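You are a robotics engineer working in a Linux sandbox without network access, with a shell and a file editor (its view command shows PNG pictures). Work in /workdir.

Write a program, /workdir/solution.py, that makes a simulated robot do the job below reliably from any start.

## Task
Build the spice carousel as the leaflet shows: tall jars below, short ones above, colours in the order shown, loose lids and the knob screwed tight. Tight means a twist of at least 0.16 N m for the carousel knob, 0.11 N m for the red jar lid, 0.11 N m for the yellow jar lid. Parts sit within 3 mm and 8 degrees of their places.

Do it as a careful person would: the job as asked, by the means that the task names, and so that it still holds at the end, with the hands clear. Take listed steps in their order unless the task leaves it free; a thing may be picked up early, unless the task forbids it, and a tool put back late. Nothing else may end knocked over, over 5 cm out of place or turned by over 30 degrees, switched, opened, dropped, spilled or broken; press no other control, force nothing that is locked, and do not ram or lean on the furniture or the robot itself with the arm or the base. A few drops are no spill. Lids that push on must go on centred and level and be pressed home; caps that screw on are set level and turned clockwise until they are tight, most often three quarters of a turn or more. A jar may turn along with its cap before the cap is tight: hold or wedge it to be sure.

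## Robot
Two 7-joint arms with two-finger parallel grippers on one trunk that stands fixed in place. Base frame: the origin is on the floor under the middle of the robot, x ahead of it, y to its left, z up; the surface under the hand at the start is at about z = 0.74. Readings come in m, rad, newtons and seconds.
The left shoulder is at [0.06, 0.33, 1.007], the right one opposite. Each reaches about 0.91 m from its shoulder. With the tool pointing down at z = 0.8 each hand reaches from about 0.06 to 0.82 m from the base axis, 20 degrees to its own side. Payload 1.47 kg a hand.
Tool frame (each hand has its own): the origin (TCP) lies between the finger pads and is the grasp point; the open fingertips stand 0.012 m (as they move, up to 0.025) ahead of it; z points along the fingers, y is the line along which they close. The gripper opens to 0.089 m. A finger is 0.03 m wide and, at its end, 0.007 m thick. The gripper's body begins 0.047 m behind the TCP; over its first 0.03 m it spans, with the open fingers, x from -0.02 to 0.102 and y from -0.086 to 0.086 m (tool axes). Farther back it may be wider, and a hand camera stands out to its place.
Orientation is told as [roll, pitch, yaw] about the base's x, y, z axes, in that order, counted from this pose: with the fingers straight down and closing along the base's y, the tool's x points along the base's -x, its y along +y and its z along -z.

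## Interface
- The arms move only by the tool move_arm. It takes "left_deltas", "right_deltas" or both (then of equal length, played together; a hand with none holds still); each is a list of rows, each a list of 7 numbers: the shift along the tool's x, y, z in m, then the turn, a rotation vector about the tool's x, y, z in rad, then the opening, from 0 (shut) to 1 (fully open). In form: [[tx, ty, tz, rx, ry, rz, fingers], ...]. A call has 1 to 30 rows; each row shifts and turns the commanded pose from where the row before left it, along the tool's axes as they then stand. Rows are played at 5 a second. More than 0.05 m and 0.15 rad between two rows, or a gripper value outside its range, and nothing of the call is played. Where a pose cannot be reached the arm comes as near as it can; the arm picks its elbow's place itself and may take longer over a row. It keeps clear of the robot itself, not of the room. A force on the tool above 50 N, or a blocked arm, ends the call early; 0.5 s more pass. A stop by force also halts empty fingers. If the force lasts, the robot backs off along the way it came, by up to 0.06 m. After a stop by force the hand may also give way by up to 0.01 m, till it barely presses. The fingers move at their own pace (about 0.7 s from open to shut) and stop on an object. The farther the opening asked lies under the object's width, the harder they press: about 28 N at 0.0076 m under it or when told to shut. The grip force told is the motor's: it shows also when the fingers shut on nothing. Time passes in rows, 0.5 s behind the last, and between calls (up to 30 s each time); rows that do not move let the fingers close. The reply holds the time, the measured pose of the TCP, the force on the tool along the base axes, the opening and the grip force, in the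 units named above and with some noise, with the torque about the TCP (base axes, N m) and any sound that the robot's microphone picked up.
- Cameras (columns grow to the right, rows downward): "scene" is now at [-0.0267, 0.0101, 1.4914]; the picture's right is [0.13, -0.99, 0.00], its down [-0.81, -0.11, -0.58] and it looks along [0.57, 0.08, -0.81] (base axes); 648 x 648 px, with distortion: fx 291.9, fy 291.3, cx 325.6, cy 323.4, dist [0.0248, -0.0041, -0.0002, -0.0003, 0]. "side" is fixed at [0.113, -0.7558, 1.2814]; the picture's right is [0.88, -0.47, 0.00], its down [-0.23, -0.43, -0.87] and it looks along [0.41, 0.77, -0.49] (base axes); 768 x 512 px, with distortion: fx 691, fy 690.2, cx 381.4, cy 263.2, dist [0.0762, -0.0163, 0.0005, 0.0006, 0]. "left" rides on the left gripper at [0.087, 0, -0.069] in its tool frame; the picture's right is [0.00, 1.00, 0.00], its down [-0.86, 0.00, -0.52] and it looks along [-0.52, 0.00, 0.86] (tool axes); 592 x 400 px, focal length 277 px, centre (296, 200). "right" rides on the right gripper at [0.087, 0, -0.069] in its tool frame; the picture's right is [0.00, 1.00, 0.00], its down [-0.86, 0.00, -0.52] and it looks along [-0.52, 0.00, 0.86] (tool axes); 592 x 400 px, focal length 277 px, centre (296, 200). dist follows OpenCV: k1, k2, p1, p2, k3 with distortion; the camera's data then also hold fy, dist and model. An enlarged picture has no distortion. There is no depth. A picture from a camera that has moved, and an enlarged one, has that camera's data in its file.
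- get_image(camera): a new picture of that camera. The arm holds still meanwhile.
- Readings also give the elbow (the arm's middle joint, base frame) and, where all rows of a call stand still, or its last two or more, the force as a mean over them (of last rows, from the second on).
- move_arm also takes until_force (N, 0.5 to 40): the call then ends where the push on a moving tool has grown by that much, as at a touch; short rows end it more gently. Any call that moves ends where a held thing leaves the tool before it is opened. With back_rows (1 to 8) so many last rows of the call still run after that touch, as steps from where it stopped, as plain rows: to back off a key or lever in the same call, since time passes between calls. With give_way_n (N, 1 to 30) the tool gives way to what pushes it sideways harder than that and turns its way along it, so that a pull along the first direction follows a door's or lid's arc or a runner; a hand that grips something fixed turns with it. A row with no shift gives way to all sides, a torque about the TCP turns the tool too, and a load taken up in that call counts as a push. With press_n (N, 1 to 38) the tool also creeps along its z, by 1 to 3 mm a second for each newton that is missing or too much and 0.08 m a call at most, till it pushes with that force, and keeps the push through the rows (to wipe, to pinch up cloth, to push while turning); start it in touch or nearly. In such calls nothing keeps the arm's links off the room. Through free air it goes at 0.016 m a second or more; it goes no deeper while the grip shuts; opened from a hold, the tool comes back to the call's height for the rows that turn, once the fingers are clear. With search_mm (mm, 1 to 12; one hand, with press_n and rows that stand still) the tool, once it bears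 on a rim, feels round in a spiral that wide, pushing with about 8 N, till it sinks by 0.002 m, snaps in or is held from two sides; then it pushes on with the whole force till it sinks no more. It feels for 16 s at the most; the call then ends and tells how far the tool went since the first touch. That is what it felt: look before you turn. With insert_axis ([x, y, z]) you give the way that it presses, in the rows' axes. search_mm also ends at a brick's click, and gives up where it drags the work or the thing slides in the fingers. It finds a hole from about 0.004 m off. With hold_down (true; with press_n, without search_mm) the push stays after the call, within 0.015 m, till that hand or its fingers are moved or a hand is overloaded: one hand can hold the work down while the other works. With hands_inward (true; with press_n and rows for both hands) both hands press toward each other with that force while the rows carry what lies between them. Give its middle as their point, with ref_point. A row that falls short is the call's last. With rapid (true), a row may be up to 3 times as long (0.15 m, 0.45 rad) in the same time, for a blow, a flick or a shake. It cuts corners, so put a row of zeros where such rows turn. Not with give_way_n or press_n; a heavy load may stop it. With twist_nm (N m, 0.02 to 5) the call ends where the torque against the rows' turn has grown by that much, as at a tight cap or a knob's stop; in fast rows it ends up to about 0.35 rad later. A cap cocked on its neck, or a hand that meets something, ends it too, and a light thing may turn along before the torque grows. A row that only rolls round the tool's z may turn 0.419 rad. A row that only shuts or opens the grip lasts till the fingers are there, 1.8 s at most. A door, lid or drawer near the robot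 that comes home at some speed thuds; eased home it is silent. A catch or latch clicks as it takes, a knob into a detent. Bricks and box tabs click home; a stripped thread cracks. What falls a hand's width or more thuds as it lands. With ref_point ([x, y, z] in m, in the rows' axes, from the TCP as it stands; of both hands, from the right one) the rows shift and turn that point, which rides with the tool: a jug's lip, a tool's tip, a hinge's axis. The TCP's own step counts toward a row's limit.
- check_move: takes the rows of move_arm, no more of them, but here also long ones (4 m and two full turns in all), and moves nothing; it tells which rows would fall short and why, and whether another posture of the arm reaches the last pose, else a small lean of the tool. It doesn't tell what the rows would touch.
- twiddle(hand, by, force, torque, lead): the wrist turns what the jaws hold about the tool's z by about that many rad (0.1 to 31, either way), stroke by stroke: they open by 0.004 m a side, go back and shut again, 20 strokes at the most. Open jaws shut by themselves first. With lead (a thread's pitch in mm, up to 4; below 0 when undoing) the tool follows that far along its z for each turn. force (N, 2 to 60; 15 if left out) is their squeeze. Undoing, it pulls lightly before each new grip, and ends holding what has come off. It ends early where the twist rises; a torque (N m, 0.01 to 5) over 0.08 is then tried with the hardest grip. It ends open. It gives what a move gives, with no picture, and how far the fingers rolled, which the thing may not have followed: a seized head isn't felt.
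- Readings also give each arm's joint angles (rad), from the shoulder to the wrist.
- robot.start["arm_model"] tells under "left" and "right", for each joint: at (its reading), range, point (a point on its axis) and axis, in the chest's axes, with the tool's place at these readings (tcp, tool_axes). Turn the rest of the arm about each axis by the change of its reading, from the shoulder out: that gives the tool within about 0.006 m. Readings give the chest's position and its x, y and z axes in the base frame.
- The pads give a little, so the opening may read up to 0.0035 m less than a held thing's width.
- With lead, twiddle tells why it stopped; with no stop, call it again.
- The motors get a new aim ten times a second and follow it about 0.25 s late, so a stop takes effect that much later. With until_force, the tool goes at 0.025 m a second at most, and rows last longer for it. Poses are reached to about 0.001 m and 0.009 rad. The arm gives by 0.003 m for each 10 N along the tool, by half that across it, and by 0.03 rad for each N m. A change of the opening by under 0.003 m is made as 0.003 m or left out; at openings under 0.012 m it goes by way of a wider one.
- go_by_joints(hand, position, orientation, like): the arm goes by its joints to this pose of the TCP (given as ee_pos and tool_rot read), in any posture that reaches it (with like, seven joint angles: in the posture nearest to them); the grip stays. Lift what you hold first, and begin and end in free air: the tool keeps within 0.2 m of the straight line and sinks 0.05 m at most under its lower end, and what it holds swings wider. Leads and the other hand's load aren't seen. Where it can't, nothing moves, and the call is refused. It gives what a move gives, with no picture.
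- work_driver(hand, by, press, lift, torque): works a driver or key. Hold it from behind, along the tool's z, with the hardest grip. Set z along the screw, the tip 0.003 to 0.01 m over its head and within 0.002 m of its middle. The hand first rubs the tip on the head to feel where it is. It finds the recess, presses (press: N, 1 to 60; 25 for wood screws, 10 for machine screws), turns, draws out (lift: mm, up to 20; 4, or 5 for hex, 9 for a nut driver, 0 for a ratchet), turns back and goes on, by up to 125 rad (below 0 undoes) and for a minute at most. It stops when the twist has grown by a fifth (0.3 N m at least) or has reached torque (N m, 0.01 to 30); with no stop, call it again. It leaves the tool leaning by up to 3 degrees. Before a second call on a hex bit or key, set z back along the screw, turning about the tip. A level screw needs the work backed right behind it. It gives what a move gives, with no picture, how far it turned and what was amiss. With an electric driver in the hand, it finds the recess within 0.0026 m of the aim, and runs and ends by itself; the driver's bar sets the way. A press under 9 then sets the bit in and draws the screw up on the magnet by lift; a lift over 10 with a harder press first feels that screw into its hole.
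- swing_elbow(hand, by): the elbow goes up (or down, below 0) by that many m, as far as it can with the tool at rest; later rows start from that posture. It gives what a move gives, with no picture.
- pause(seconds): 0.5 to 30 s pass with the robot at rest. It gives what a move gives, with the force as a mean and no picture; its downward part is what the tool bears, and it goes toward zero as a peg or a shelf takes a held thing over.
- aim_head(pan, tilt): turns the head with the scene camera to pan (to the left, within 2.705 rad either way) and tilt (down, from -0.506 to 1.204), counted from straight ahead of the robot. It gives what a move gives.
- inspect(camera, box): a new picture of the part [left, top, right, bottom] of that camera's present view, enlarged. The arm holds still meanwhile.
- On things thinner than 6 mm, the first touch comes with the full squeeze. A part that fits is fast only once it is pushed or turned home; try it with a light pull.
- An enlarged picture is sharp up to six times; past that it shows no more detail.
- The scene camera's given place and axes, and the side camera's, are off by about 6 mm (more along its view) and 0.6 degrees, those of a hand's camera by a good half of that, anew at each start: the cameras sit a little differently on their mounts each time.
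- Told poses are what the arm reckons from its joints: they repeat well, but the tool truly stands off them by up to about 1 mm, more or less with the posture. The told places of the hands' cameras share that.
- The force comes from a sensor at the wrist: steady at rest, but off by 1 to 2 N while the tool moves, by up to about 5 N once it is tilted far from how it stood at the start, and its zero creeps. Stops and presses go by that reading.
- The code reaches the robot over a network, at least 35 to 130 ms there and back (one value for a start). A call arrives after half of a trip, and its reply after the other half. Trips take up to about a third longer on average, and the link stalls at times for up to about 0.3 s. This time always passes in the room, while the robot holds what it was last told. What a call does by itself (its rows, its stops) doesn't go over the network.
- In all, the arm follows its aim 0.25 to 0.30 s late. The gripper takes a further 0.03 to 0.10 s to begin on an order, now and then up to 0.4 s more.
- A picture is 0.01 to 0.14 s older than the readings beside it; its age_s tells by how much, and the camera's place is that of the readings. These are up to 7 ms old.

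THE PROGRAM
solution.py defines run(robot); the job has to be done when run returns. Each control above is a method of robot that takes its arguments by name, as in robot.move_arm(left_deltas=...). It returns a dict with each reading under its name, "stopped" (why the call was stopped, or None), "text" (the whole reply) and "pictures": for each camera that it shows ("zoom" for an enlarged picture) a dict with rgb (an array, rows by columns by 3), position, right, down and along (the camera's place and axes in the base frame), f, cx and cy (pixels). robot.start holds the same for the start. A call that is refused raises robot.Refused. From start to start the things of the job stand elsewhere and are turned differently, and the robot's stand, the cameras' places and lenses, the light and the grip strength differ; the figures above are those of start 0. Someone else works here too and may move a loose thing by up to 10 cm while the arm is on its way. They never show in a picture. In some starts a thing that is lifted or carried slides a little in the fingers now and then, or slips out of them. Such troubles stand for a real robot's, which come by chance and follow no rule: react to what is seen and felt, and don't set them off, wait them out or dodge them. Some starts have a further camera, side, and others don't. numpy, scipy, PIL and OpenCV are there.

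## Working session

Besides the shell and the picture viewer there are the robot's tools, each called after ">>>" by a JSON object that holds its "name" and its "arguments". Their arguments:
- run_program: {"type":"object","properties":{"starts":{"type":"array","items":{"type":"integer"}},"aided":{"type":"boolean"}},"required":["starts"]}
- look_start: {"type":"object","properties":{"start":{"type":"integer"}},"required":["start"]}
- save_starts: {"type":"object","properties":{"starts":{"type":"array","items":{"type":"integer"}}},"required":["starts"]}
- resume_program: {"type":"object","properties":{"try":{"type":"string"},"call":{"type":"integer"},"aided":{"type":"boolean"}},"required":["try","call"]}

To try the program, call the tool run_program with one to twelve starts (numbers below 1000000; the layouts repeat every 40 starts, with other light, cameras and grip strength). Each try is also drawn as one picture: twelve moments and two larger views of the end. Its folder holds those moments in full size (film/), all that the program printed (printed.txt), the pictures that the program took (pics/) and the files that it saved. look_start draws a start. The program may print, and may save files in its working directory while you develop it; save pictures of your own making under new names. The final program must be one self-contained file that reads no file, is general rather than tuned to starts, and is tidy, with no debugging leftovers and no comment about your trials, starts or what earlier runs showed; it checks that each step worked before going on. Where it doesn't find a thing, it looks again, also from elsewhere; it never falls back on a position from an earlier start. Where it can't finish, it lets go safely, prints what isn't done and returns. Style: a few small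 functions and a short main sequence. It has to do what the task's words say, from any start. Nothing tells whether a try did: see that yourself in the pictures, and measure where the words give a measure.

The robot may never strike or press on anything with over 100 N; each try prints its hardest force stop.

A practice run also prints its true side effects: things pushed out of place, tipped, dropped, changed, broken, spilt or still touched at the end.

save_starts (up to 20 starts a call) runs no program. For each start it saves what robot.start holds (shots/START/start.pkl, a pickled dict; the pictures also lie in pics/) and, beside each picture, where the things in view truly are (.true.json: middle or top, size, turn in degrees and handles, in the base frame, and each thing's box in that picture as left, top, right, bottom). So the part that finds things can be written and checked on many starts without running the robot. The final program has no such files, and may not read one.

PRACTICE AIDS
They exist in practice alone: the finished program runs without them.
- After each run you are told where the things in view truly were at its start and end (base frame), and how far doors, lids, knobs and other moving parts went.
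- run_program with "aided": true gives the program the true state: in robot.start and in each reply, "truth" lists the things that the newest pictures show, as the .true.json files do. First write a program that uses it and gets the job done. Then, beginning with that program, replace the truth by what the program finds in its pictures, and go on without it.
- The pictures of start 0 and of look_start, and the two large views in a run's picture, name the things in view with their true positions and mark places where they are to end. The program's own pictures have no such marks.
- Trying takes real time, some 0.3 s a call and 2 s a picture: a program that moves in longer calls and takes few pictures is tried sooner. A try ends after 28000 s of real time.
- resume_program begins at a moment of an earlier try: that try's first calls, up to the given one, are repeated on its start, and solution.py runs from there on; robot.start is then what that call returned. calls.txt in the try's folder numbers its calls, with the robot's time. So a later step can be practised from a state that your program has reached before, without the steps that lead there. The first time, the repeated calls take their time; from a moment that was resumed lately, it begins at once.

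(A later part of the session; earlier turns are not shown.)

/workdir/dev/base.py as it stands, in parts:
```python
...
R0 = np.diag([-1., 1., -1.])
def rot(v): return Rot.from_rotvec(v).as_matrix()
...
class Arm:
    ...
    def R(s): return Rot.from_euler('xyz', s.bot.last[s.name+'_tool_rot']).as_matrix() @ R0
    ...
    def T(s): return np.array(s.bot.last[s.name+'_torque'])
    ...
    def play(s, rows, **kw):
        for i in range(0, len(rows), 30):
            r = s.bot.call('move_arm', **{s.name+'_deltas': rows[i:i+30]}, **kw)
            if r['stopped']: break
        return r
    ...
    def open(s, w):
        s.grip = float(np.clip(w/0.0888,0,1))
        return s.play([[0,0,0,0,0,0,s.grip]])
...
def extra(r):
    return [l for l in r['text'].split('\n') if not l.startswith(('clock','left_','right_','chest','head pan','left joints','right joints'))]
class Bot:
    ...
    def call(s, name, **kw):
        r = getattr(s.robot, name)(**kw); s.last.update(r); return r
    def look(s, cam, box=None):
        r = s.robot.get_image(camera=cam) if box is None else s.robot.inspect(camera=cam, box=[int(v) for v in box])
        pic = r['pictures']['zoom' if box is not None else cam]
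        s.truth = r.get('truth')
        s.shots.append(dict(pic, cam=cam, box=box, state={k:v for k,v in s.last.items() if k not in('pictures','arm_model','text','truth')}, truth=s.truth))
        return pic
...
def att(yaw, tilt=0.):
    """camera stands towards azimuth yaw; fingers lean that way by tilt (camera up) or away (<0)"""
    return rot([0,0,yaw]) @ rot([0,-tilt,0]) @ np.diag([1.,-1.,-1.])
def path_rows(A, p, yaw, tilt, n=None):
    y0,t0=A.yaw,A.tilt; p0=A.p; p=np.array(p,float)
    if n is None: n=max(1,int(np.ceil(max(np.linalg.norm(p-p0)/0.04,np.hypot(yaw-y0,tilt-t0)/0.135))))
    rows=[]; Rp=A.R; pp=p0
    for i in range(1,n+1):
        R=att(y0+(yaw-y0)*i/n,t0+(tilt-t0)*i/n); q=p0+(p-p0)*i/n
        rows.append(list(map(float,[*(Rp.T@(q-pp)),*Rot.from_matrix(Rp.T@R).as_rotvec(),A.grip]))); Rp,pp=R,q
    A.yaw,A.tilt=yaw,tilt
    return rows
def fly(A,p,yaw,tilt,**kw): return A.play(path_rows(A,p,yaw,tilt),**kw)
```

View /workdir/dev/a.png

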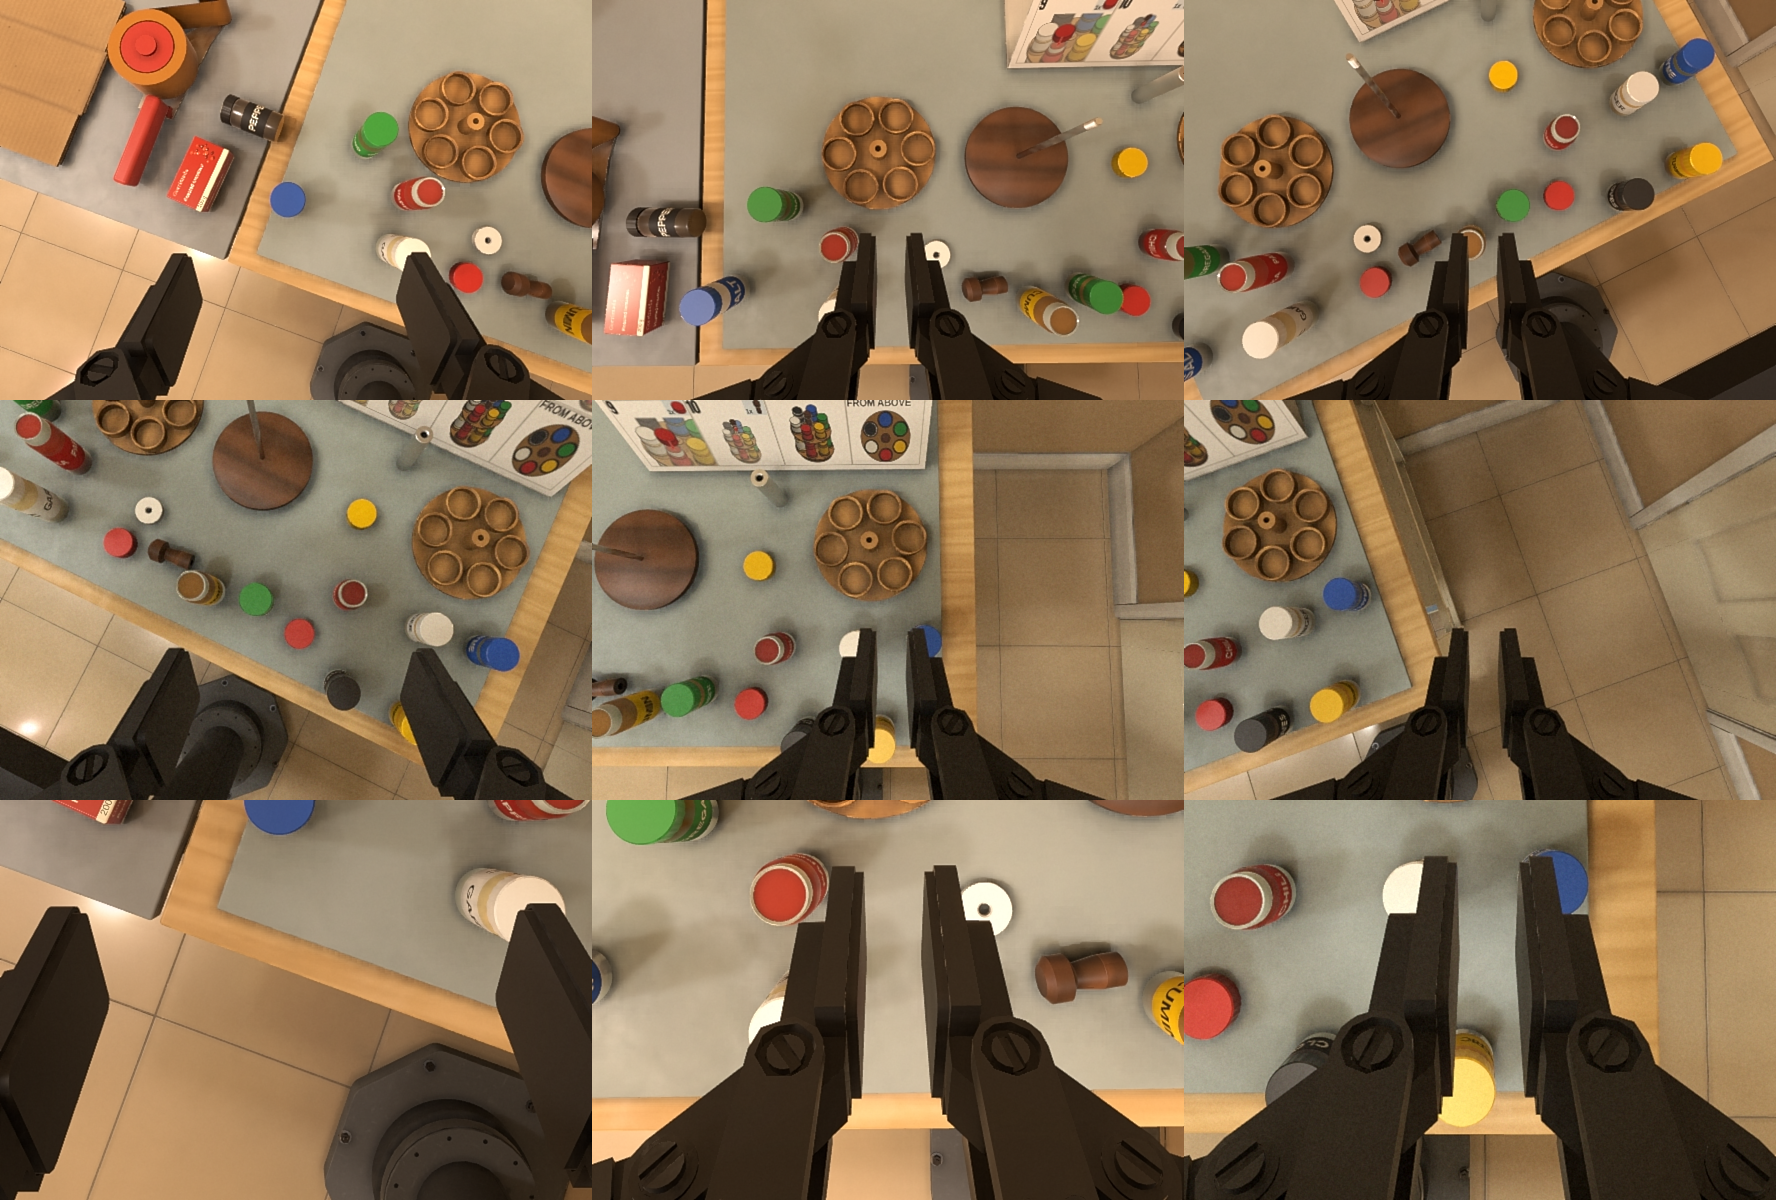

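```bash
cd /workdir; cat > dev/ba.py <<'EOF'
import sys; sys.path.insert(0,'/workdir/dev')
from base import *
from scipy.optimize import least_squares
import itertools
def load(f):
    S=pickle.load(open(f,'rb'))
    for s in S:
        if s['rgb'].ndim<3: s['rgb']=cv2.imdecode(s['rgb'],1)
    return S
def axes(s): 
    u,_,vt=np.linalg.svd(np.column_stack([s['right'],s['down'],s['along']])); return u@vt
def calibrate(S, verbose=True):
    sift=cv2.SIFT_create(contrastThreshold=0.02,enable_precise_upscale=True)
    F=[]
    for s in S:
        k,d=sift.detectAndCompute(cv2.cvtColor(s['rgb'],cv2.COLOR_RGB2GRAY),None)
        u=np.array([q.pt for q in k])+OFF
        F.append((np.c_[(u-[s['cx'],s['cy']])/s['f'],np.ones(len(u))],d))
    def pose(i,x):
        s=S[i]; c=x[:6] if s['cam']=='left' else x[6:]; A=axes(s)
        return s['position']+A@c[:3], A@rot(c[3:])
    def epi(i,j,a,b,x):
        pi,Ri=pose(i,x); pj,Rj=pose(j,x); u=a@Ri.T; v=b@Rj.T; t=pj-pi
        n1=np.cross(t,u); n2=np.cross(t,v)
        return 277*(n1*v).sum(1)/np.sqrt(((n1@Rj)[:,:2]**2).sum(1)+((n2@Ri)[:,:2]**2).sum(1))
    M=[]
    for i,j in itertools.combinations(range(len(S)),2):
        if np.linalg.norm(S[i]['position']-S[j]['position'])<0.02: continue
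        m=[a for a,b in cv2.BFMatcher().knnMatch(F[i][1],F[j][1],k=2) if a.distance<0.75*b.distance]
        if not m: continue
        a=F[i][0][[q.queryIdx for q in m]]; b=F[j][0][[q.trainIdx for q in m]]
        ok=(abs(epi(i,j,a,b,np.zeros(12)))<12)&(np.linalg.norm(a-b,axis=1)>0.03)
        if ok.sum()>4: M.append((i,j,a[ok],b[ok]))
    x=np.zeros(12)
    for sc in (3,1,0.4):
        r=least_squares(lambda x:np.concatenate([epi(*m,x) for m in M]+[x/0.02]),x,loss='cauchy',f_scale=sc,x_scale=0.01); x=r.x
    if verbose:
        cov=np.linalg.inv(r.jac.T@r.jac)*0.3**2
        print('n',len(r.fun),'med',np.median(abs(r.fun)).round(3),'\n',(x*1000).round(1),'\n',(np.sqrt(np.diag(cov))*1000).round(2))
        print([(m[0],m[1],len(m[2]),round(float(np.median(epi(*m,x))),2)) for m in M])
    return x
OFF=0.5
if __name__=='__main__':
    for st in (0,3,13,24):
        S=[s for s in load(f'/workdir/runs/007_start{st}/survey.pkl') if s['box'] is None]
        calibrate(S)
EOF
python3 dev/ba.py
```

```text
n 675 med 0.515 
 [ -1.3  -2.7  -5.8 -17.4   3.7  -3.5  -2.3   3.   -2.7   1.6  -5.    3.3] 
 [0.22 0.54 1.27 0.95 0.39 0.53 0.23 0.44 1.26 0.76 0.47 0.45]
[(0, 1, 48, 0.28), (0, 3, 46, -0.03), (0, 4, 8, -1.81), (0, 5, 9, 0.32), (0, 6, 18, 0.01), (1, 3, 97, 0.02), (1, 5, 72, -0.06), (1, 6, 19, 0.32), (1, 7, 11, -0.13), (2, 3, 8, 5.03), (2, 4, 11, -0.26), (2, 6, 12, -3.41), (2, 7, 7, 6.05), (3, 4, 7, 0.12), (3, 5, 31, 0.12), (3, 6, 95, 0.15), (3, 7, 25, 0.76), (4, 5, 28, 0.43), (4, 6, 24, -0.51), (4, 7, 16, 5.0), (5, 6, 20, 1.17), (5, 7, 35, -0.08), (6, 7, 16, 0.16)]
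n 531 med 0.632 
 [ -0.6   1.9  -8.1  -0.6  -0.5   4.6   1.4   4.4 -18.8   8.8  -0.1  -0.8] 
 [0.6  0.57 1.64 1.11 1.03 0.51 0.33 0.45 1.56 0.93 0.7  0.56]
[(0, 1, 46, 0.05), (0, 3, 45, 0.07), (0, 4, 8, -1.37), (0, 5, 10, -1.37), (0, 6, 17, -0.02), (0, 7, 7, 1.04), (1, 3, 51, 0.0), (1, 4, 7, -0.96), (1, 5, 25, -0.12), (1, 6, 17, 0.24), (1, 7, 18, 0.4), (2, 4, 12, -0.27), (3, 4, 11, -0.04), (3, 5, 28, -0.11), (3, 6, 89, 0.01), (3, 7, 26, 4.99), (4, 5, 19, 4.25), (4, 6, 13, -0.2), (5, 6, 14, 8.1), (5, 7, 24, -0.42), (6, 7, 32, 1.58)]
n 269 med 0.659 
 [-3.7  3.7 -6.4  8.9 13.2 -8.9 -0.6 -1.5 -3.5 -3.6  1.   1.7] 
 [0.43 0.57 1.99 0.69 0.65 0.58 0.25 0.51 1.96 0.46 0.42 0.51]
[(0, 1, 25, 0.09), (0, 3, 5, 0.1), (0, 6, 9, 0.15), (1, 2, 5, -2.9), (1, 3, 7, 0.11), (1, 4, 5, -0.26), (1, 5, 26, -0.03), (1, 6, 7, 0.02), (1, 7, 14, 0.11), (2, 4, 17, -0.11), (2, 6, 6, -0.49), (3, 4, 7, 0.15), (3, 5, 21, 0.18), (3, 6, 46, 0.11), (3, 7, 11, -0.12), (4, 6, 11, -0.11), (4, 7, 6, -6.13), (5, 6, 17, 0.84), (5, 7, 12, 0.07)]
n 379 med 0.604 
 [-0.9  4.8 -6.5  9.9 -2.4  8.7 -1.4  1.2 -5.6 -0.  -3.5 -1.2] 
 [0.43 0.57 2.37 0.54 0.73 0.61 0.22 0.57 2.43 0.42 0.26 0.59]
[(0, 1, 25, 0.08), (0, 2, 7, 2.9), (0, 3, 30, -0.12), (0, 4, 8, 0.86), (0, 6, 10, -0.07), (1, 3, 27, -0.05), (1, 5, 45, 0.08), (1, 6, 17, -0.35), (1, 7, 5, 0.3), (2, 3, 12, -4.9), (2, 4, 12, 1.07), (2, 6, 10, -0.4), (2, 7, 5, -4.23), (3, 4, 6, -1.96), (3, 5, 27, -0.02), (3, 6, 37, -0.33), (3, 7, 8, 0.29), (4, 5, 21, 3.47), (4, 6, 10, 0.86), (5, 6, 14, -0.63), (5, 7, 20, 0.06), (6, 7, 11, 0.19)]
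```

```bash
cd /workdir; cat > dev/t.py <<'EOF'
from ba import *
np.set_printoptions(suppress=True,linewidth=150)
D=[]
for st in range(40):
    s=pickle.load(open(f'/workdir/shots/{st}/start.pkl','rb'))
    row=[]
    for c in ('left','right'):
        p=np.array(s[c+'_ee_pos']); R=Rot.from_euler('xyz',s[c+'_tool_rot']).as_matrix()@R0; pic=s['pictures'][c]
        row+=list(R.T@(pic['position']-p)*1000)+list(Rot.from_matrix(R.T@axes(pic)).as_rotvec()*1000)
    D.append(row)
D=np.array(D); print(D.mean(0).round(2)); print(D.std(0).round(2)); print(D[:6].round(1))
print(Rot.from_rotvec(D.mean(0)[3:6]/1000).as_matrix())
EOF
cd dev; python3 t.py
cd /workdir; cat > dev/e3.py <<'EOF'
def run(robot):
    np.set_printoptions(suppress=True,linewidth=170,precision=2)
    b=Bot(robot); L,Rr=b.left,b.right
    L.yaw,L.tilt=-np.pi,0; Rr.yaw,Rr.tilt=np.pi,0
    def both(pl,yl,pr,yr,t,n):
        r=b.call('move_arm',left_deltas=path_rows(L,pl,yl,t,n),right_deltas=path_rows(Rr,pr,yr,t,n))
        if extra(r) or r['stopped']: print(r['stopped'],extra(r))
    both([0.42,0.3,1.06],-2.6,[0.42,-0.3,1.06],2.6,0,10)
    both([0.40,0.55,1.1],0.35,[0.52,-0.05,1.0],0.45,0.6,28)
    A=Rr
    def rep(tag,p):
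        print(tag,(A.p-p)*1000,Rot.from_matrix(A.R@att(A.yaw,A.tilt).T).as_rotvec()*1000,A.F,A.T, b.last['clock'])
    for p,y,t in (([0.6,-0.2,0.95],0,0.3),([0.5,0.05,0.95],1.2,0.0),([0.5,-0.1,0.95],2.5,-0.4)):
        fly(A,p,y,t); rep('arrive',p)
        for k in range(3):
            b.call('pause',seconds=0.5); rep('pause',p)
        r=robot.get_image(camera='right'); pic=r['pictures']['right']; print(list(r.keys()))
        print('cam',A.R.T@(pic['position']-A.p)*1000, pic['age_s'])
        A.play([[0,0,0,0,0,0,1]]); rep('zero',p)
        A.play([[0,0,0,0,0,0,1]]); rep('zero',p)
        fly(A,p,y,t); rep('again',p)
        fly(A,p,y,t); rep('again',p)
    print(robot.check_move(right_deltas=[[-0.5,0,0,0,0,0,1]]))
    print(robot.check_move(right_deltas=[[0,0,0,0,0,-2,1]]))
    print(robot.check_move(right_deltas=[[0,0.1,0,0,0,0,1]]))
    print(b.last['text'])
EOF
cat dev/base.py dev/e3.py > solution.py
```

```text
[  86.79    0.07  -68.67 -425.81 -426.02 1528.56   86.62   -0.05  -68.97 -425.65 -426.02 1528.44]
[0.87 0.75 0.17 1.26 0.73 0.93 0.62 0.64 0.22 1.16 0.93 0.97]
[[  87.3   -0.2  -68.9 -424.6 -426.1 1530.    86.     0.1  -69.  -425.5 -424.6 1530. ]
 [  87.2    0.6  -68.6 -424.9 -425.4 1528.8   86.6   -0.7  -69.  -425.8 -426.3 1527.2]
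 [  86.9    1.   -68.8 -427.  -425.9 1528.6   86.9   -0.6  -69.3 -426.5 -426.3 1528.4]
 [  87.3   -1.1  -69.  -426.3 -425.8 1528.1   86.     0.2  -68.9 -426.7 -426.8 1529.7]
 [  87.9    0.4  -68.7 -426.2 -427.7 1529.2   86.4   -1.   -69.2 -426.4 -427.6 1530.5]
 [  86.1    1.5  -68.4 -427.4 -426.2 1530.1   87.5   -0.4  -68.6 -425.7 -426.  1529.9]]
[[-0.00008151 -0.85590245 -0.5171373 ]
 [ 0.99999999 -0.0000078  -0.00014471]
 [ 0.00011982 -0.51713731  0.85590244]]
```

>>> {"name": "run_program", "arguments": {"starts": [0]}}

```text
start 0: the program ran to its end; ended at 35 s after 32 calls; force stops 0; side effects: none; picture: runs/008_start0/film.png
truly, at the start (base frame, m): carousel foot middle [0.624, 0.089, 0.831], turned -89.0 degrees; glide ring middle [0.493, 0.097, 0.75], turned -4.0 degrees; spacer sleeve middle [0.489, -0.17, 0.781], turned -43.0 degrees; carousel tray middle [0.725, 0.326, 0.761], turned 62.0 degrees; paprika jar middle [0.449, 0.333, 0.787], turned 84.0 degrees; cumin jar middle [0.566, 0.226, 0.787], turned -80.0 degrees; oregano jar middle [0.576, 0.486, 0.788], turned -152.0 degrees; salt jar middle [0.429, 0.483, 0.788], turned -24.0 degrees; pepper jar middle [0.374, 0.3, 0.788], turned -123.0 degrees; garlic jar middle [0.362, 0.399, 0.788], turned -132.0 degrees; carousel tray middle [0.637, -0.126, 0.761], turned -89.0 degrees; chili jar middle [0.579, -0.289, 0.772], turned -140.0 degrees; turmeric jar middle [0.387, -0.243, 0.773], turned -52.0 degrees; coriander jar middle [0.495, -0.033, 0.773], turned -116.0 degrees; thyme jar middle [0.488, -0.268, 0.773], turned -148.0 degrees; cloves jar middle [0.417, -0.154, 0.773], turned 133.0 degrees
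truly, at the end (base frame, m): carousel foot middle [0.624, 0.089, 0.831], turned -89.0 degrees; glide ring middle [0.493, 0.097, 0.75], turned -4.0 degrees; spacer sleeve middle [0.489, -0.17, 0.781], turned -43.0 degrees; carousel tray middle [0.725, 0.326, 0.761], turned 62.0 degrees; paprika jar middle [0.449, 0.333, 0.787], turned 84.0 degrees; cumin jar middle [0.566, 0.226, 0.787], turned -80.0 degrees; oregano jar middle [0.576, 0.486, 0.788], turned -152.0 degrees; salt jar middle [0.429, 0.483, 0.788], turned -24.0 degrees; pepper jar middle [0.374, 0.3, 0.788], turned -123.0 degrees; garlic jar middle [0.362, 0.399, 0.788], turned -132.0 degrees; carousel tray middle [0.637, -0.126, 0.761], turned -89.0 degrees; chili jar middle [0.579, -0.289, 0.772], turned -140.0 degrees; turmeric jar middle [0.387, -0.243, 0.773], turned -52.0 degrees; coriander jar middle [0.495, -0.033, 0.773], turned -116.0 degrees; thyme jar middle [0.488, -0.268, 0.773], turned -148.0 degrees; cloves jar middle [0.417, -0.154, 0.773], turned 133.0 degrees
[0.01 0.04 0.  ] 22.8
['stopped', 'text', 'taken', 'pictures']
cam [ 86.81   0.7  -69.  ] 0.032
zero [-0.6 -0.9  0. ] [-0.73 -1.86 -6.41] [ 0.1 -0.3 -0.1] [0.04 0.01 0.  ] 23.6
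zero [-0.6 -0.9  0. ] [-0.73 -1.86 -6.41] [ 0.2 -0.1 -0.1] [0.02 0.02 0.  ] 24.4
again [0.4 0.1 0. ] [-0.72 -1.87  3.59] [0. 0. 0.] [-0.01 -0.01  0.  ] 25.2
again [ 0.3  0.  -0.1] [-0.72 -1.87  2.59] [ 0.  -0.1  0. ] [ 0.01 -0.01 -0.01] 25.9
arrive [-1.  -0.1 -1. ] [3.9  8.32 1.82] [-0.2 -0.5  0.1] [ 0.06 -0.03  0.02] 28.7
pause [-0.7  0.4 -0.7] [ 3.91  8.31 -1.18] [-0.3 -0.4 -0.2] [ 0.05 -0.07  0.03] 29.8
pause [-0.7  0.4 -0.7] [ 3.91  8.31 -1.18] [-0.3 -0.3  0. ] [ 0.04 -0.05  0.02] 30.9
pause [-0.7  0.3 -0.7] [ 3.91  8.31 -1.18] [-0.3 -0.4  0. ] [ 0.05 -0.05  0.02] 31.9
['stopped', 'text', 'taken', 'pictures']
cam [ 86.08   0.42 -68.8 ] 0.03
zero [-0.7  0.4 -0.7] [ 3.91  8.31 -1.18] [-0.1 -0.3  0. ] [ 0.05 -0.03  0.01] 32.8
zero [-0.7  0.3 -0.7] [ 3.91  8.31 -1.18] [-0.1 -0.2  0.1] [ 0.03 -0.03  0.01] 33.5
again [ 1.1 -0.4  0.5] [-2.72 -6.71 -0.62] [ 0.1 -0.5 -0.2] [0.06 0.   0.01] 34.3
again [ 0.   0.6 -0.3] [ 5.21  2.34 -1.25] [-0.1 -0.5  0. ] [ 0.07 -0.03  0.03] 35.1
{'stopped': None, 'text': 'right hand would fall short: row 1 (row 1: the arm is stretched; short by 0.118 m and 0.0 rad; no clear posture reaches the last pose from here)', 'right hand would fall short': 'row 1 (row 1: the arm is stretched; short by 0.118 m and 0.0 rad; no clear posture reaches the last pose from here)', 'pictures': {}}
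{'stopped': None, 'text': 'every row is in reach', 'every row is in reach': '', 'pictures': {}}
{'stopped': None, 'text': 'every row is in reach', 'every row is in reach': '', 'pictures': {}}
clock: 35.1
left_ee_pos: [0.4002, 0.55, 1.1011]
left_tool_rot: [-0.002, 0.597, -2.796]
left_ft_force: [0.2, -0.3, -0.2]
left_torque: [0.08, 0.05, 0.0]
left_opening: 0.0888
left_grasp_force: 0.0
left_joint angles: [-0.436, -0.695, -0.164, 2.485, 0.047, 0.763, -0.272]
left_elbow: [-0.0769, 0.2749, 1.2649]
right_ee_pos: [0.5, -0.0994, 0.9497]
right_tool_rot: [0.003, -0.395, -0.644]
right_ft_force: [-0.1, -0.5, 0.0]
right_torque: [0.07, -0.03, 0.03]
right_opening: 0.0888
right_grasp_force: 0.1
right_joint angles: [0.433, 0.028, 0.192, 2.121, -0.482, 0.927, -1.595]
right_elbow: [0.1101, -0.296, 1.298]
right joints allow a turn about the tool's z of: [4.538, -1.396]
chest position: [-0.0, -0.0001, 1.007]
chest axes: [[1.0, 0.0, 0.0], [0.0, 1.0, 0.0], [0.0, 0.0, 1.0]]
head pan, tilt: [0.133, 0.953]
```

```bash
cd /workdir; cat $(ls -d runs/* | tail -1)/printed.txt
```

```text
arrive [-0.5 -0.2  0.7] [-1.92 -4.   -4.19] [-0.1  0.2  0. ] [-0.02 -0.01 -0.01] 10.5
pause [-0.7 -1.1  0.6] [-2.87 -4.99 -4.49] [ 0.1 -0.2  0.1] [0.03 0.02 0.01] 11.5
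pause [-0.6 -1.1  0.7] [-2.87 -4.99 -4.49] [ 0.2 -0.2  0.1] [0.03 0.03 0.  ] 12.6
pause [-0.6 -1.1  0.7] [-2.87 -5.   -2.49] [ 0.2 -0.3  0. ] [0.04 0.02 0.01] 13.7
['stopped', 'text', 'taken', 'pictures']
cam [ 86.99  -0.19 -68.86] 0.027
zero [-0.6 -1.   0.7] [-2.87 -5.   -2.49] [ 0.1 -0.3  0.2] [0.04 0.03 0.01] 14.5
zero [-0.6 -1.   0.7] [-2.87 -4.99 -4.49] [ 0.1 -0.2  0.2] [0.03 0.02 0.01] 15.3
again [ 0.2  0.5 -0.5] [-4.78  4.   -3.06] [ 0.1 -0.2  0. ] [0.03 0.   0.01] 16.1
again [0.1 0.2 0.4] [2.86 3.   3.47] [ 0.  -0.1  0. ] [ 0.01 -0.01  0.  ] 16.8
arrive [-0.5 -0.8  0. ] [-0.73 -1.86 -4.41] [ 0.2 -0.1 -0.2] [0.03 0.02 0.  ] 19.6
pause [-0.6 -0.9  0. ] [-0.73 -1.86 -6.41] [ 0.2 -0.1 -0.1] [0.03 0.02 0.  ] 20.6
pause [-0.6 -0.9  0. ] [-0.73 -1.86 -6.41] [ 0.2 -0.2 -0.1] [0.03 0.01 0.  ] 21.7
pause [-0.6 -0.9  0. ] [-0.73 -1.86 -6.41] [0.3 0.  0.1] [0.01 0.04 0.  ] 22.8
['stopped', 'text', 'taken', 'pictures']
cam [ 86.81   0.7  -69.  ] 0.032
zero [-0.6 -0.9  0. ] [-0.73 -1.86 -6.41] [ 0.1 -0.3 -0.1] [0.04 0.01 0.  ] 23.6
zero [-0.6 -0.9  0. ] [-0.73 -1.86 -6.41] [ 0.2 -0.1 -0.1] [0.02 0.02 0.  ] 24.4
again [0.4 0.1 0. ] [-0.72 -1.87  3.59] [0. 0. 0.] [-0.01 -0.01  0.  ] 25.2
again [ 0.3  0.  -0.1] [-0.72 -1.87  2.59] [ 0.  -0.1  0. ] [ 0.01 -0.01 -0.01] 25.9
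arrive [-1.  -0.1 -1. ] [3.9  8.32 1.82] [-0.2 -0.5  0.1] [ 0.06 -0.03  0.02] 28.7
pause [-0.7  0.4 -0.7] [ 3.91  8.31 -1.18] [-0.3 -0.4 -0.2] [ 0.05 -0.07  0.03] 29.8
pause [-0.7  0.4 -0.7] [ 3.91  8.31 -1.18] [-0.3 -0.3  0. ] [ 0.04 -0.05  0.02] 30.9
pause [-0.7  0.3 -0.7] [ 3.91  8.31 -1.18] [-0.3 -0.4  0. ] [ 0.05 -0.05  0.02] 31.9
['stopped', 'text', 'taken', 'pictures']
cam [ 86.08   0.42 -68.8 ] 0.03
zero [-0.7  0.4 -0.7] [ 3.91  8.31 -1.18] [-0.1 -0.3  0. ] [ 0.05 -0.03  0.01] 32.8
zero [-0.7  0.3 -0.7] [ 3.91  8.31 -1.18] [-0.1 -0.2  0.1] [ 0.03 -0.03  0.01] 33.5
again [ 1.1 -0.4  0.5] [-2.72 -6.71 -0.62] [ 0.1 -0.5 -0.2] [0.06 0.   0.01] 34.3
again [ 0.   0.6 -0.3] [ 5.21  2.34 -1.25] [-0.1 -0.5  0. ] [ 0.07 -0.03  0.03] 35.1
{'stopped': None, 'text': 'right hand would fall short: row 1 (row 1: the arm is stretched; short by 0.118 m and 0.0 rad; no clear posture reaches the last pose from here)', 'right hand would fall short': 'row 1 (row 1: the arm is stretched; short by 0.118 m and 0.0 rad; no clear posture reaches the last pose from here)', 'pictures': {}}
{'stopped': None, 'text': 'every row is in reach', 'every row is in reach': '', 'pictures': {}}
{'stopped': None, 'text': 'every row is in reach', 'every row is in reach': '', 'pictures': {}}
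clock: 35.1
left_ee_pos: [0.4002, 0.55, 1.1011]
left_tool_rot: [-0.002, 0.597, -2.796]
left_ft_force: [0.2, -0.3, -0.2]
left_torque: [0.08, 0.05, 0.0]
left_opening: 0.0888
left_grasp_force: 0.0
left_joint angles: [-0.436, -0.695, -0.164, 2.485, 0.047, 0.763, -0.272]
left_elbow: [-0.0769, 0.2749, 1.2649]
right_ee_pos: [0.5, -0.0994, 0.9497]
right_tool_rot: [0.003, -0.395, -0.644]
right_ft_force: [-0.1, -0.5, 0.0]
right_torque: [0.07, -0.03, 0.03]
right_opening: 0.0888
right_grasp_force: 0.1
right_joint angles: [0.433, 0.028, 0.192, 2.121, -0.482, 0.927, -1.595]
right_elbow: [0.1101, -0.296, 1.298]
right joints allow a turn about the tool's z of: [4.538, -1.396]
chest position: [-0.0, -0.0001, 1.007]
chest axes: [[1.0, 0.0, 0.0], [0.0, 1.0, 0.0], [0.0, 0.0, 1.0]]
head pan, tilt: [0.133, 0.953]
```

```bash
cd /workdir
cat >> dev/base.py <<'EOF'
CAM=np.array([0.0867,0,-0.0688]); CAMR=rot([0,-0.5435,0])@rot([0,0,np.pi/2])
def aim(A,P,dist,yaw,tilt):
    R=att(yaw,tilt); c=np.array(P)-R@CAMR@np.array([0,-0.15,1])*dist
    p=c-R@CAM
    r=fly(A,p,yaw,tilt); 
    if extra(r) or r['stopped']: print(P,yaw,tilt,r['stopped'],extra(r))
    A.bot.call('pause',seconds=0.5)
def zoom(A,P,d):
    c=A.p+A.R@CAM; Rc=A.R@CAMR; q=Rc.T@(np.array(P)-c); u=np.array([296,200])+277*q[:2]/q[2]; s=max(277*d/q[2],34)
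    u=np.clip(u,[s*1.48,s],[592-s*1.48,400-s])
    return A.bot.look(A.name,[u[0]-s*1.48,u[1]-s,u[0]+s*1.48,u[1]+s])
def save(b,name):
    for s in b.shots: s['rgb']=cv2.imencode('.png',s['rgb'])[1]
    pickle.dump(b.shots,open(name,'wb'))
def begin(robot):
    np.set_printoptions(suppress=True,linewidth=170,precision=4)
    b=Bot(robot); L,Rr=b.left,b.right
    L.yaw,L.tilt=-np.pi,0; Rr.yaw,Rr.tilt=np.pi,0
    def both(pl,yl,pr,yr,t,n):
        r=b.call('move_arm',left_deltas=path_rows(L,pl,yl,t,n),right_deltas=path_rows(Rr,pr,yr,t,n))
        if extra(r) or r['stopped']: print(r['stopped'],extra(r))
    both([0.42,0.3,1.06],-2.6,[0.42,-0.3,1.06],2.6,0,10)
    both([0.40,0.55,1.1],0.35,[0.45,-0.25,1.05],0.2,0.5,28)
    return b,L,Rr
EOF
cat > dev/e3.py <<'EOF'
def run(robot):
    b,L,A=begin(robot)
    T=[0.637,-0.126,0.76]
    for d,y,t in ((0.3,0,0.55),(0.22,0,0.55),(0.22,0.9,0.4),(0.25,1.6,0.2),(0.25,2.4,0.1),(0.25,2.9,-0.1),(0.25,3.2,-0.3),(0.25,1.2,0.0),(0.22,0.3,0.9),(0.25,-0.5,0.3),(0.25,-1.3,0.0),(0.3,-2.0,-0.1),(0.25,-0.1,0.2),(0.18,0.2,0.6)):
        aim(A,T,d,y,t); b.look('right')
    for w in (0.0888,0.06,0.043,0.023,0.01):
        A.open(w); b.call('pause',seconds=0.5); b.look('right',[148,200,444,400])
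    A.open(0.0888)
    fly(A,[0.5,-0.2,1.0],0.3,0.5)
    for P,d in (([0.493,0.045,0.76],0.045),([0.493,0.097,0.75],0.03),([0.489,-0.17,0.80],0.03),([0.579,-0.289,0.79],0.035),([0.488,-0.268,0.79],0.035),([0.37,-0.01,0.755],0.035)):
        for y,t in ((0.4,0.6),(0.8,-0.1)):
            aim(A,P,0.2 if t>0 else 0.26,y,t); zoom(A,P,d)
    fly(A,[0.5,-0.2,1.05],0.3,0.5)
    for P,d,y,t,dist in (([0.624,0.089,0.91],0.02,0.6,0.7,0.18),([0.624,0.089,0.83],0.10,3.5,-0.5,0.33),([0.624,0.089,0.91],0.02,3.5,-0.6,0.22),([0.566,0.226,0.79],0.05,3.8,-0.5,0.40),([0.579,-0.289,0.775],0.035,3.0,-0.55,0.28),([0.488,-0.268,0.775],0.035,3.0,-0.5,0.28)):
        aim(A,P,dist,y,t); zoom(A,P,d)
    save(b,'geo.pkl')
EOF
cat dev/base.py dev/e3.py > solution.py
```

```text
(no output)
```

>>> {"name": "run_program", "arguments": {"starts": [0]}}

```text
start 0: the program crashed; ended at 43 s after 36 calls; force stops 0; side effects: none; picture: runs/009_start0/film.png
truly, at the start (base frame, m): carousel foot middle [0.624, 0.089, 0.831], turned -89.0 degrees; glide ring middle [0.493, 0.097, 0.75], turned -4.0 degrees; spacer sleeve middle [0.489, -0.17, 0.781], turned -43.0 degrees; carousel tray middle [0.725, 0.326, 0.761], turned 62.0 degrees; paprika jar middle [0.449, 0.333, 0.787], turned 84.0 degrees; cumin jar middle [0.566, 0.226, 0.787], turned -80.0 degrees; oregano jar middle [0.576, 0.486, 0.788], turned -152.0 degrees; salt jar middle [0.429, 0.483, 0.788], turned -24.0 degrees; pepper jar middle [0.374, 0.3, 0.788], turned -123.0 degrees; garlic jar middle [0.362, 0.399, 0.788], turned -132.0 degrees; carousel tray middle [0.637, -0.126, 0.761], turned -89.0 degrees; chili jar middle [0.579, -0.289, 0.772], turned -140.0 degrees; turmeric jar middle [0.387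, -0.243, 0.773], turned -52.0 degrees; coriander jar middle [0.495, -0.033, 0.773], turned -116.0 degrees; thyme jar middle [0.488, -0.268, 0.773], turned -148.0 degrees; cloves jar middle [0.417, -0.154, 0.773], turned 133.0 degrees
truly, at the end (base frame, m): carousel foot middle [0.624, 0.089, 0.831], turned -89.0 degrees; glide ring middle [0.493, 0.097, 0.75], turned -4.0 degrees; spacer sleeve middle [0.489, -0.17, 0.781], turned -43.0 degrees; carousel tray middle [0.725, 0.326, 0.761], turned 62.0 degrees; paprika jar middle [0.449, 0.333, 0.787], turned 84.0 degrees; cumin jar middle [0.566, 0.226, 0.787], turned -80.0 degrees; oregano jar middle [0.576, 0.486, 0.788], turned -152.0 degrees; salt jar middle [0.429, 0.483, 0.788], turned -24.0 degrees; pepper jar middle [0.374, 0.3, 0.788], turned -123.0 degrees; garlic jar middle [0.362, 0.399, 0.788], turned -132.0 degrees; carousel tray middle [0.637, -0.126, 0.761], turned -89.0 degrees; chili jar middle [0.579, -0.289, 0.772], turned -140.0 degrees; turmeric jar middle [0.387, -0.243, 0.773], turned -52.0 degrees; coriander jar middle [0.495, -0.033, 0.773], turned -116.0 degrees; thyme jar middle [0.488, -0.268, 0.773], turned -148.0 degrees; cloves jar middle [0.417, -0.154, 0.773], turned 133.0 degrees
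[0.637, -0.126, 0.76] -1.3 0.0 None ['right hand out of reach, approached as far as the arm can: row 2 (row 2: the arm is stretched; short by 0.007 m and 0.122 rad)']
Traceback (most recent call last):
  File "solution.py", line 100, in run
    aim(A,T,d,y,t); b.look('right')
    ~~~^^^^^^^^^^^
  File "solution.py", line 76, in aim
    r=fly(A,p,yaw,tilt);
  File "solution.py", line 71, in fly
    def fly(A,p,yaw,tilt,**kw): return A.play(path_rows(A,p,yaw,tilt),**kw)
                                       ~~~~~~^^^^^^^^^^^^^^^^^^^^^^^^^^^^^^
  File "solution.py", line 29, in play
    r = s.bot.call('move_arm', **{s.name+'_deltas': rows[i:i+30]}, **kw)
  File "solution.py", line 48, in call
    r = getattr(s.robot, name)(**kw); s.last.update(r); return r
Refused: row 1 steps farther than a row can; nothing moved
```

```bash
cd /workdir; python3 - <<'EOF'
s=open('dev/base.py').read()
a=s.index('def path_rows'); b=s.index('def fly')
s=s[:a]+'''DOWN=np.diag([1.,-1.,-1.])
def swing_twist(R):
    z=R[:,2]; ax=np.cross([0,0,-1.],z); n=np.linalg.norm(ax)
    sw=ax*(np.arctan2(n,-z[2])/max(n,1e-9)); x=rot(-sw)@R[:,0]
    return sw,np.arctan2(x[1],x[0])
def near(a,ref): return ref+(a-ref+np.pi)%(2*np.pi)-np.pi
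def azim(A,p): return np.arctan2(p[1]-(0.33 if A.name=='left' else -0.33),p[0]-0.06)
def path_to(A,p,R,n=None,step=0.04,turn=0.13):
    p0=A.p; p=np.array(p,float); s0,y0=swing_twist(A.R); s1,y1=swing_twist(R)
    y0=near(y0,azim(A,p0)+A.bot.last[A.name+'_joint angles'][6]*(1 if A.name=='left' else -1)); y1=near(y1,azim(A,p))
    if n is None: n=max(1,int(np.ceil(max(np.linalg.norm(p-p0)/step,np.hypot(y1-y0,np.linalg.norm(s1-s0))/turn))))
    rows=[]; Rp=A.R; pp=p0
    for i in range(1,n+1):
        Q=rot(s0+(s1-s0)*i/n)@rot([0,0,y0+(y1-y0)*i/n])@DOWN; q=p0+(p-p0)*i/n
        rows.append(list(map(float,[*(Rp.T@(q-pp)),*Rot.from_matrix(Rp.T@Q).as_rotvec(),A.grip]))); Rp,pp=Q,q
    return rows
def path_rows(A,p,yaw,tilt,n=None): return path_to(A,p,att(yaw,tilt),n)
'''+s[b:]
open('dev/base.py','w').write(s)
s=open('dev/e3.py').read().replace('(0.25,-1.3,0.0),(0.3,-2.0,-0.1)','(0.25,-0.9,0.2)')
open('dev/e3.py','w').write(s)
EOF
cat dev/base.py dev/e3.py > solution.py
```

```text
(no output)
```

>>> {"name": "run_program", "arguments": {"starts": [0]}}

```text
start 0: the program ran to its end; ended at 129 s after 113 calls; force stops 0; side effects: none; picture: runs/010_start0/film.png
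truly, at the start (base frame, m): carousel foot middle [0.624, 0.089, 0.831], turned -89.0 degrees; glide ring middle [0.493, 0.097, 0.75], turned -4.0 degrees; spacer sleeve middle [0.489, -0.17, 0.781], turned -43.0 degrees; carousel tray middle [0.725, 0.326, 0.761], turned 62.0 degrees; paprika jar middle [0.449, 0.333, 0.787], turned 84.0 degrees; cumin jar middle [0.566, 0.226, 0.787], turned -80.0 degrees; oregano jar middle [0.576, 0.486, 0.788], turned -152.0 degrees; salt jar middle [0.429, 0.483, 0.788], turned -24.0 degrees; pepper jar middle [0.374, 0.3, 0.788], turned -123.0 degrees; garlic jar middle [0.362, 0.399, 0.788], turned -132.0 degrees; carousel tray middle [0.637, -0.126, 0.761], turned -89.0 degrees; chili jar middle [0.579, -0.289, 0.772], turned -140.0 degrees; turmeric jar middle [0.387, -0.243, 0.773], turned -52.0 degrees; coriander jar middle [0.495, -0.033, 0.773], turned -116.0 degrees; thyme jar middle [0.488, -0.268, 0.773], turned -148.0 degrees; cloves jar middle [0.417, -0.154, 0.773], turned 133.0 degrees
truly, at the end (base frame, m): carousel foot middle [0.624, 0.089, 0.831], turned -89.0 degrees; glide ring middle [0.493, 0.097, 0.75], turned -4.0 degrees; spacer sleeve middle [0.489, -0.17, 0.781], turned -43.0 degrees; carousel tray middle [0.725, 0.326, 0.761], turned 62.0 degrees; paprika jar middle [0.449, 0.333, 0.787], turned 84.0 degrees; cumin jar middle [0.566, 0.226, 0.787], turned -80.0 degrees; oregano jar middle [0.576, 0.486, 0.788], turned -152.0 degrees; salt jar middle [0.429, 0.483, 0.788], turned -24.0 degrees; pepper jar middle [0.374, 0.3, 0.788], turned -123.0 degrees; garlic jar middle [0.362, 0.399, 0.788], turned -132.0 degrees; carousel tray middle [0.637, -0.126, 0.761], turned -89.0 degrees;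 chili jar middle [0.579, -0.289, 0.772], turned -140.0 degrees; turmeric jar middle [0.387, -0.243, 0.773], turned -52.0 degrees; coriander jar middle [0.495, -0.033, 0.773], turned -116.0 degrees; thyme jar middle [0.488, -0.268, 0.773], turned -148.0 degrees; cloves jar middle [0.417, -0.154, 0.773], turned 133.0 degrees
```

```bash
cd /workdir/dev; cat > t.py <<'EOF'
from ba import *
S=load('/workdir/runs/010_start0/geo.pkl'); print(len(S))
idx=[18,19,21,23,25,27,28,29,30,31,32,33,34,35,16]
ims=[cv2.resize(S[i]['rgb'][...,::-1],(592,400))[:,46:546] for i in idx]
for im,i in zip(ims,idx): cv2.putText(im,str(i),(5,20),0,0.7,(0,255,0),2)
cv2.imwrite('a.png',np.vstack([np.hstack(ims[i:i+3]) for i in range(0,15,3)]))
EOF
python3 t.py
```

```text
36
```

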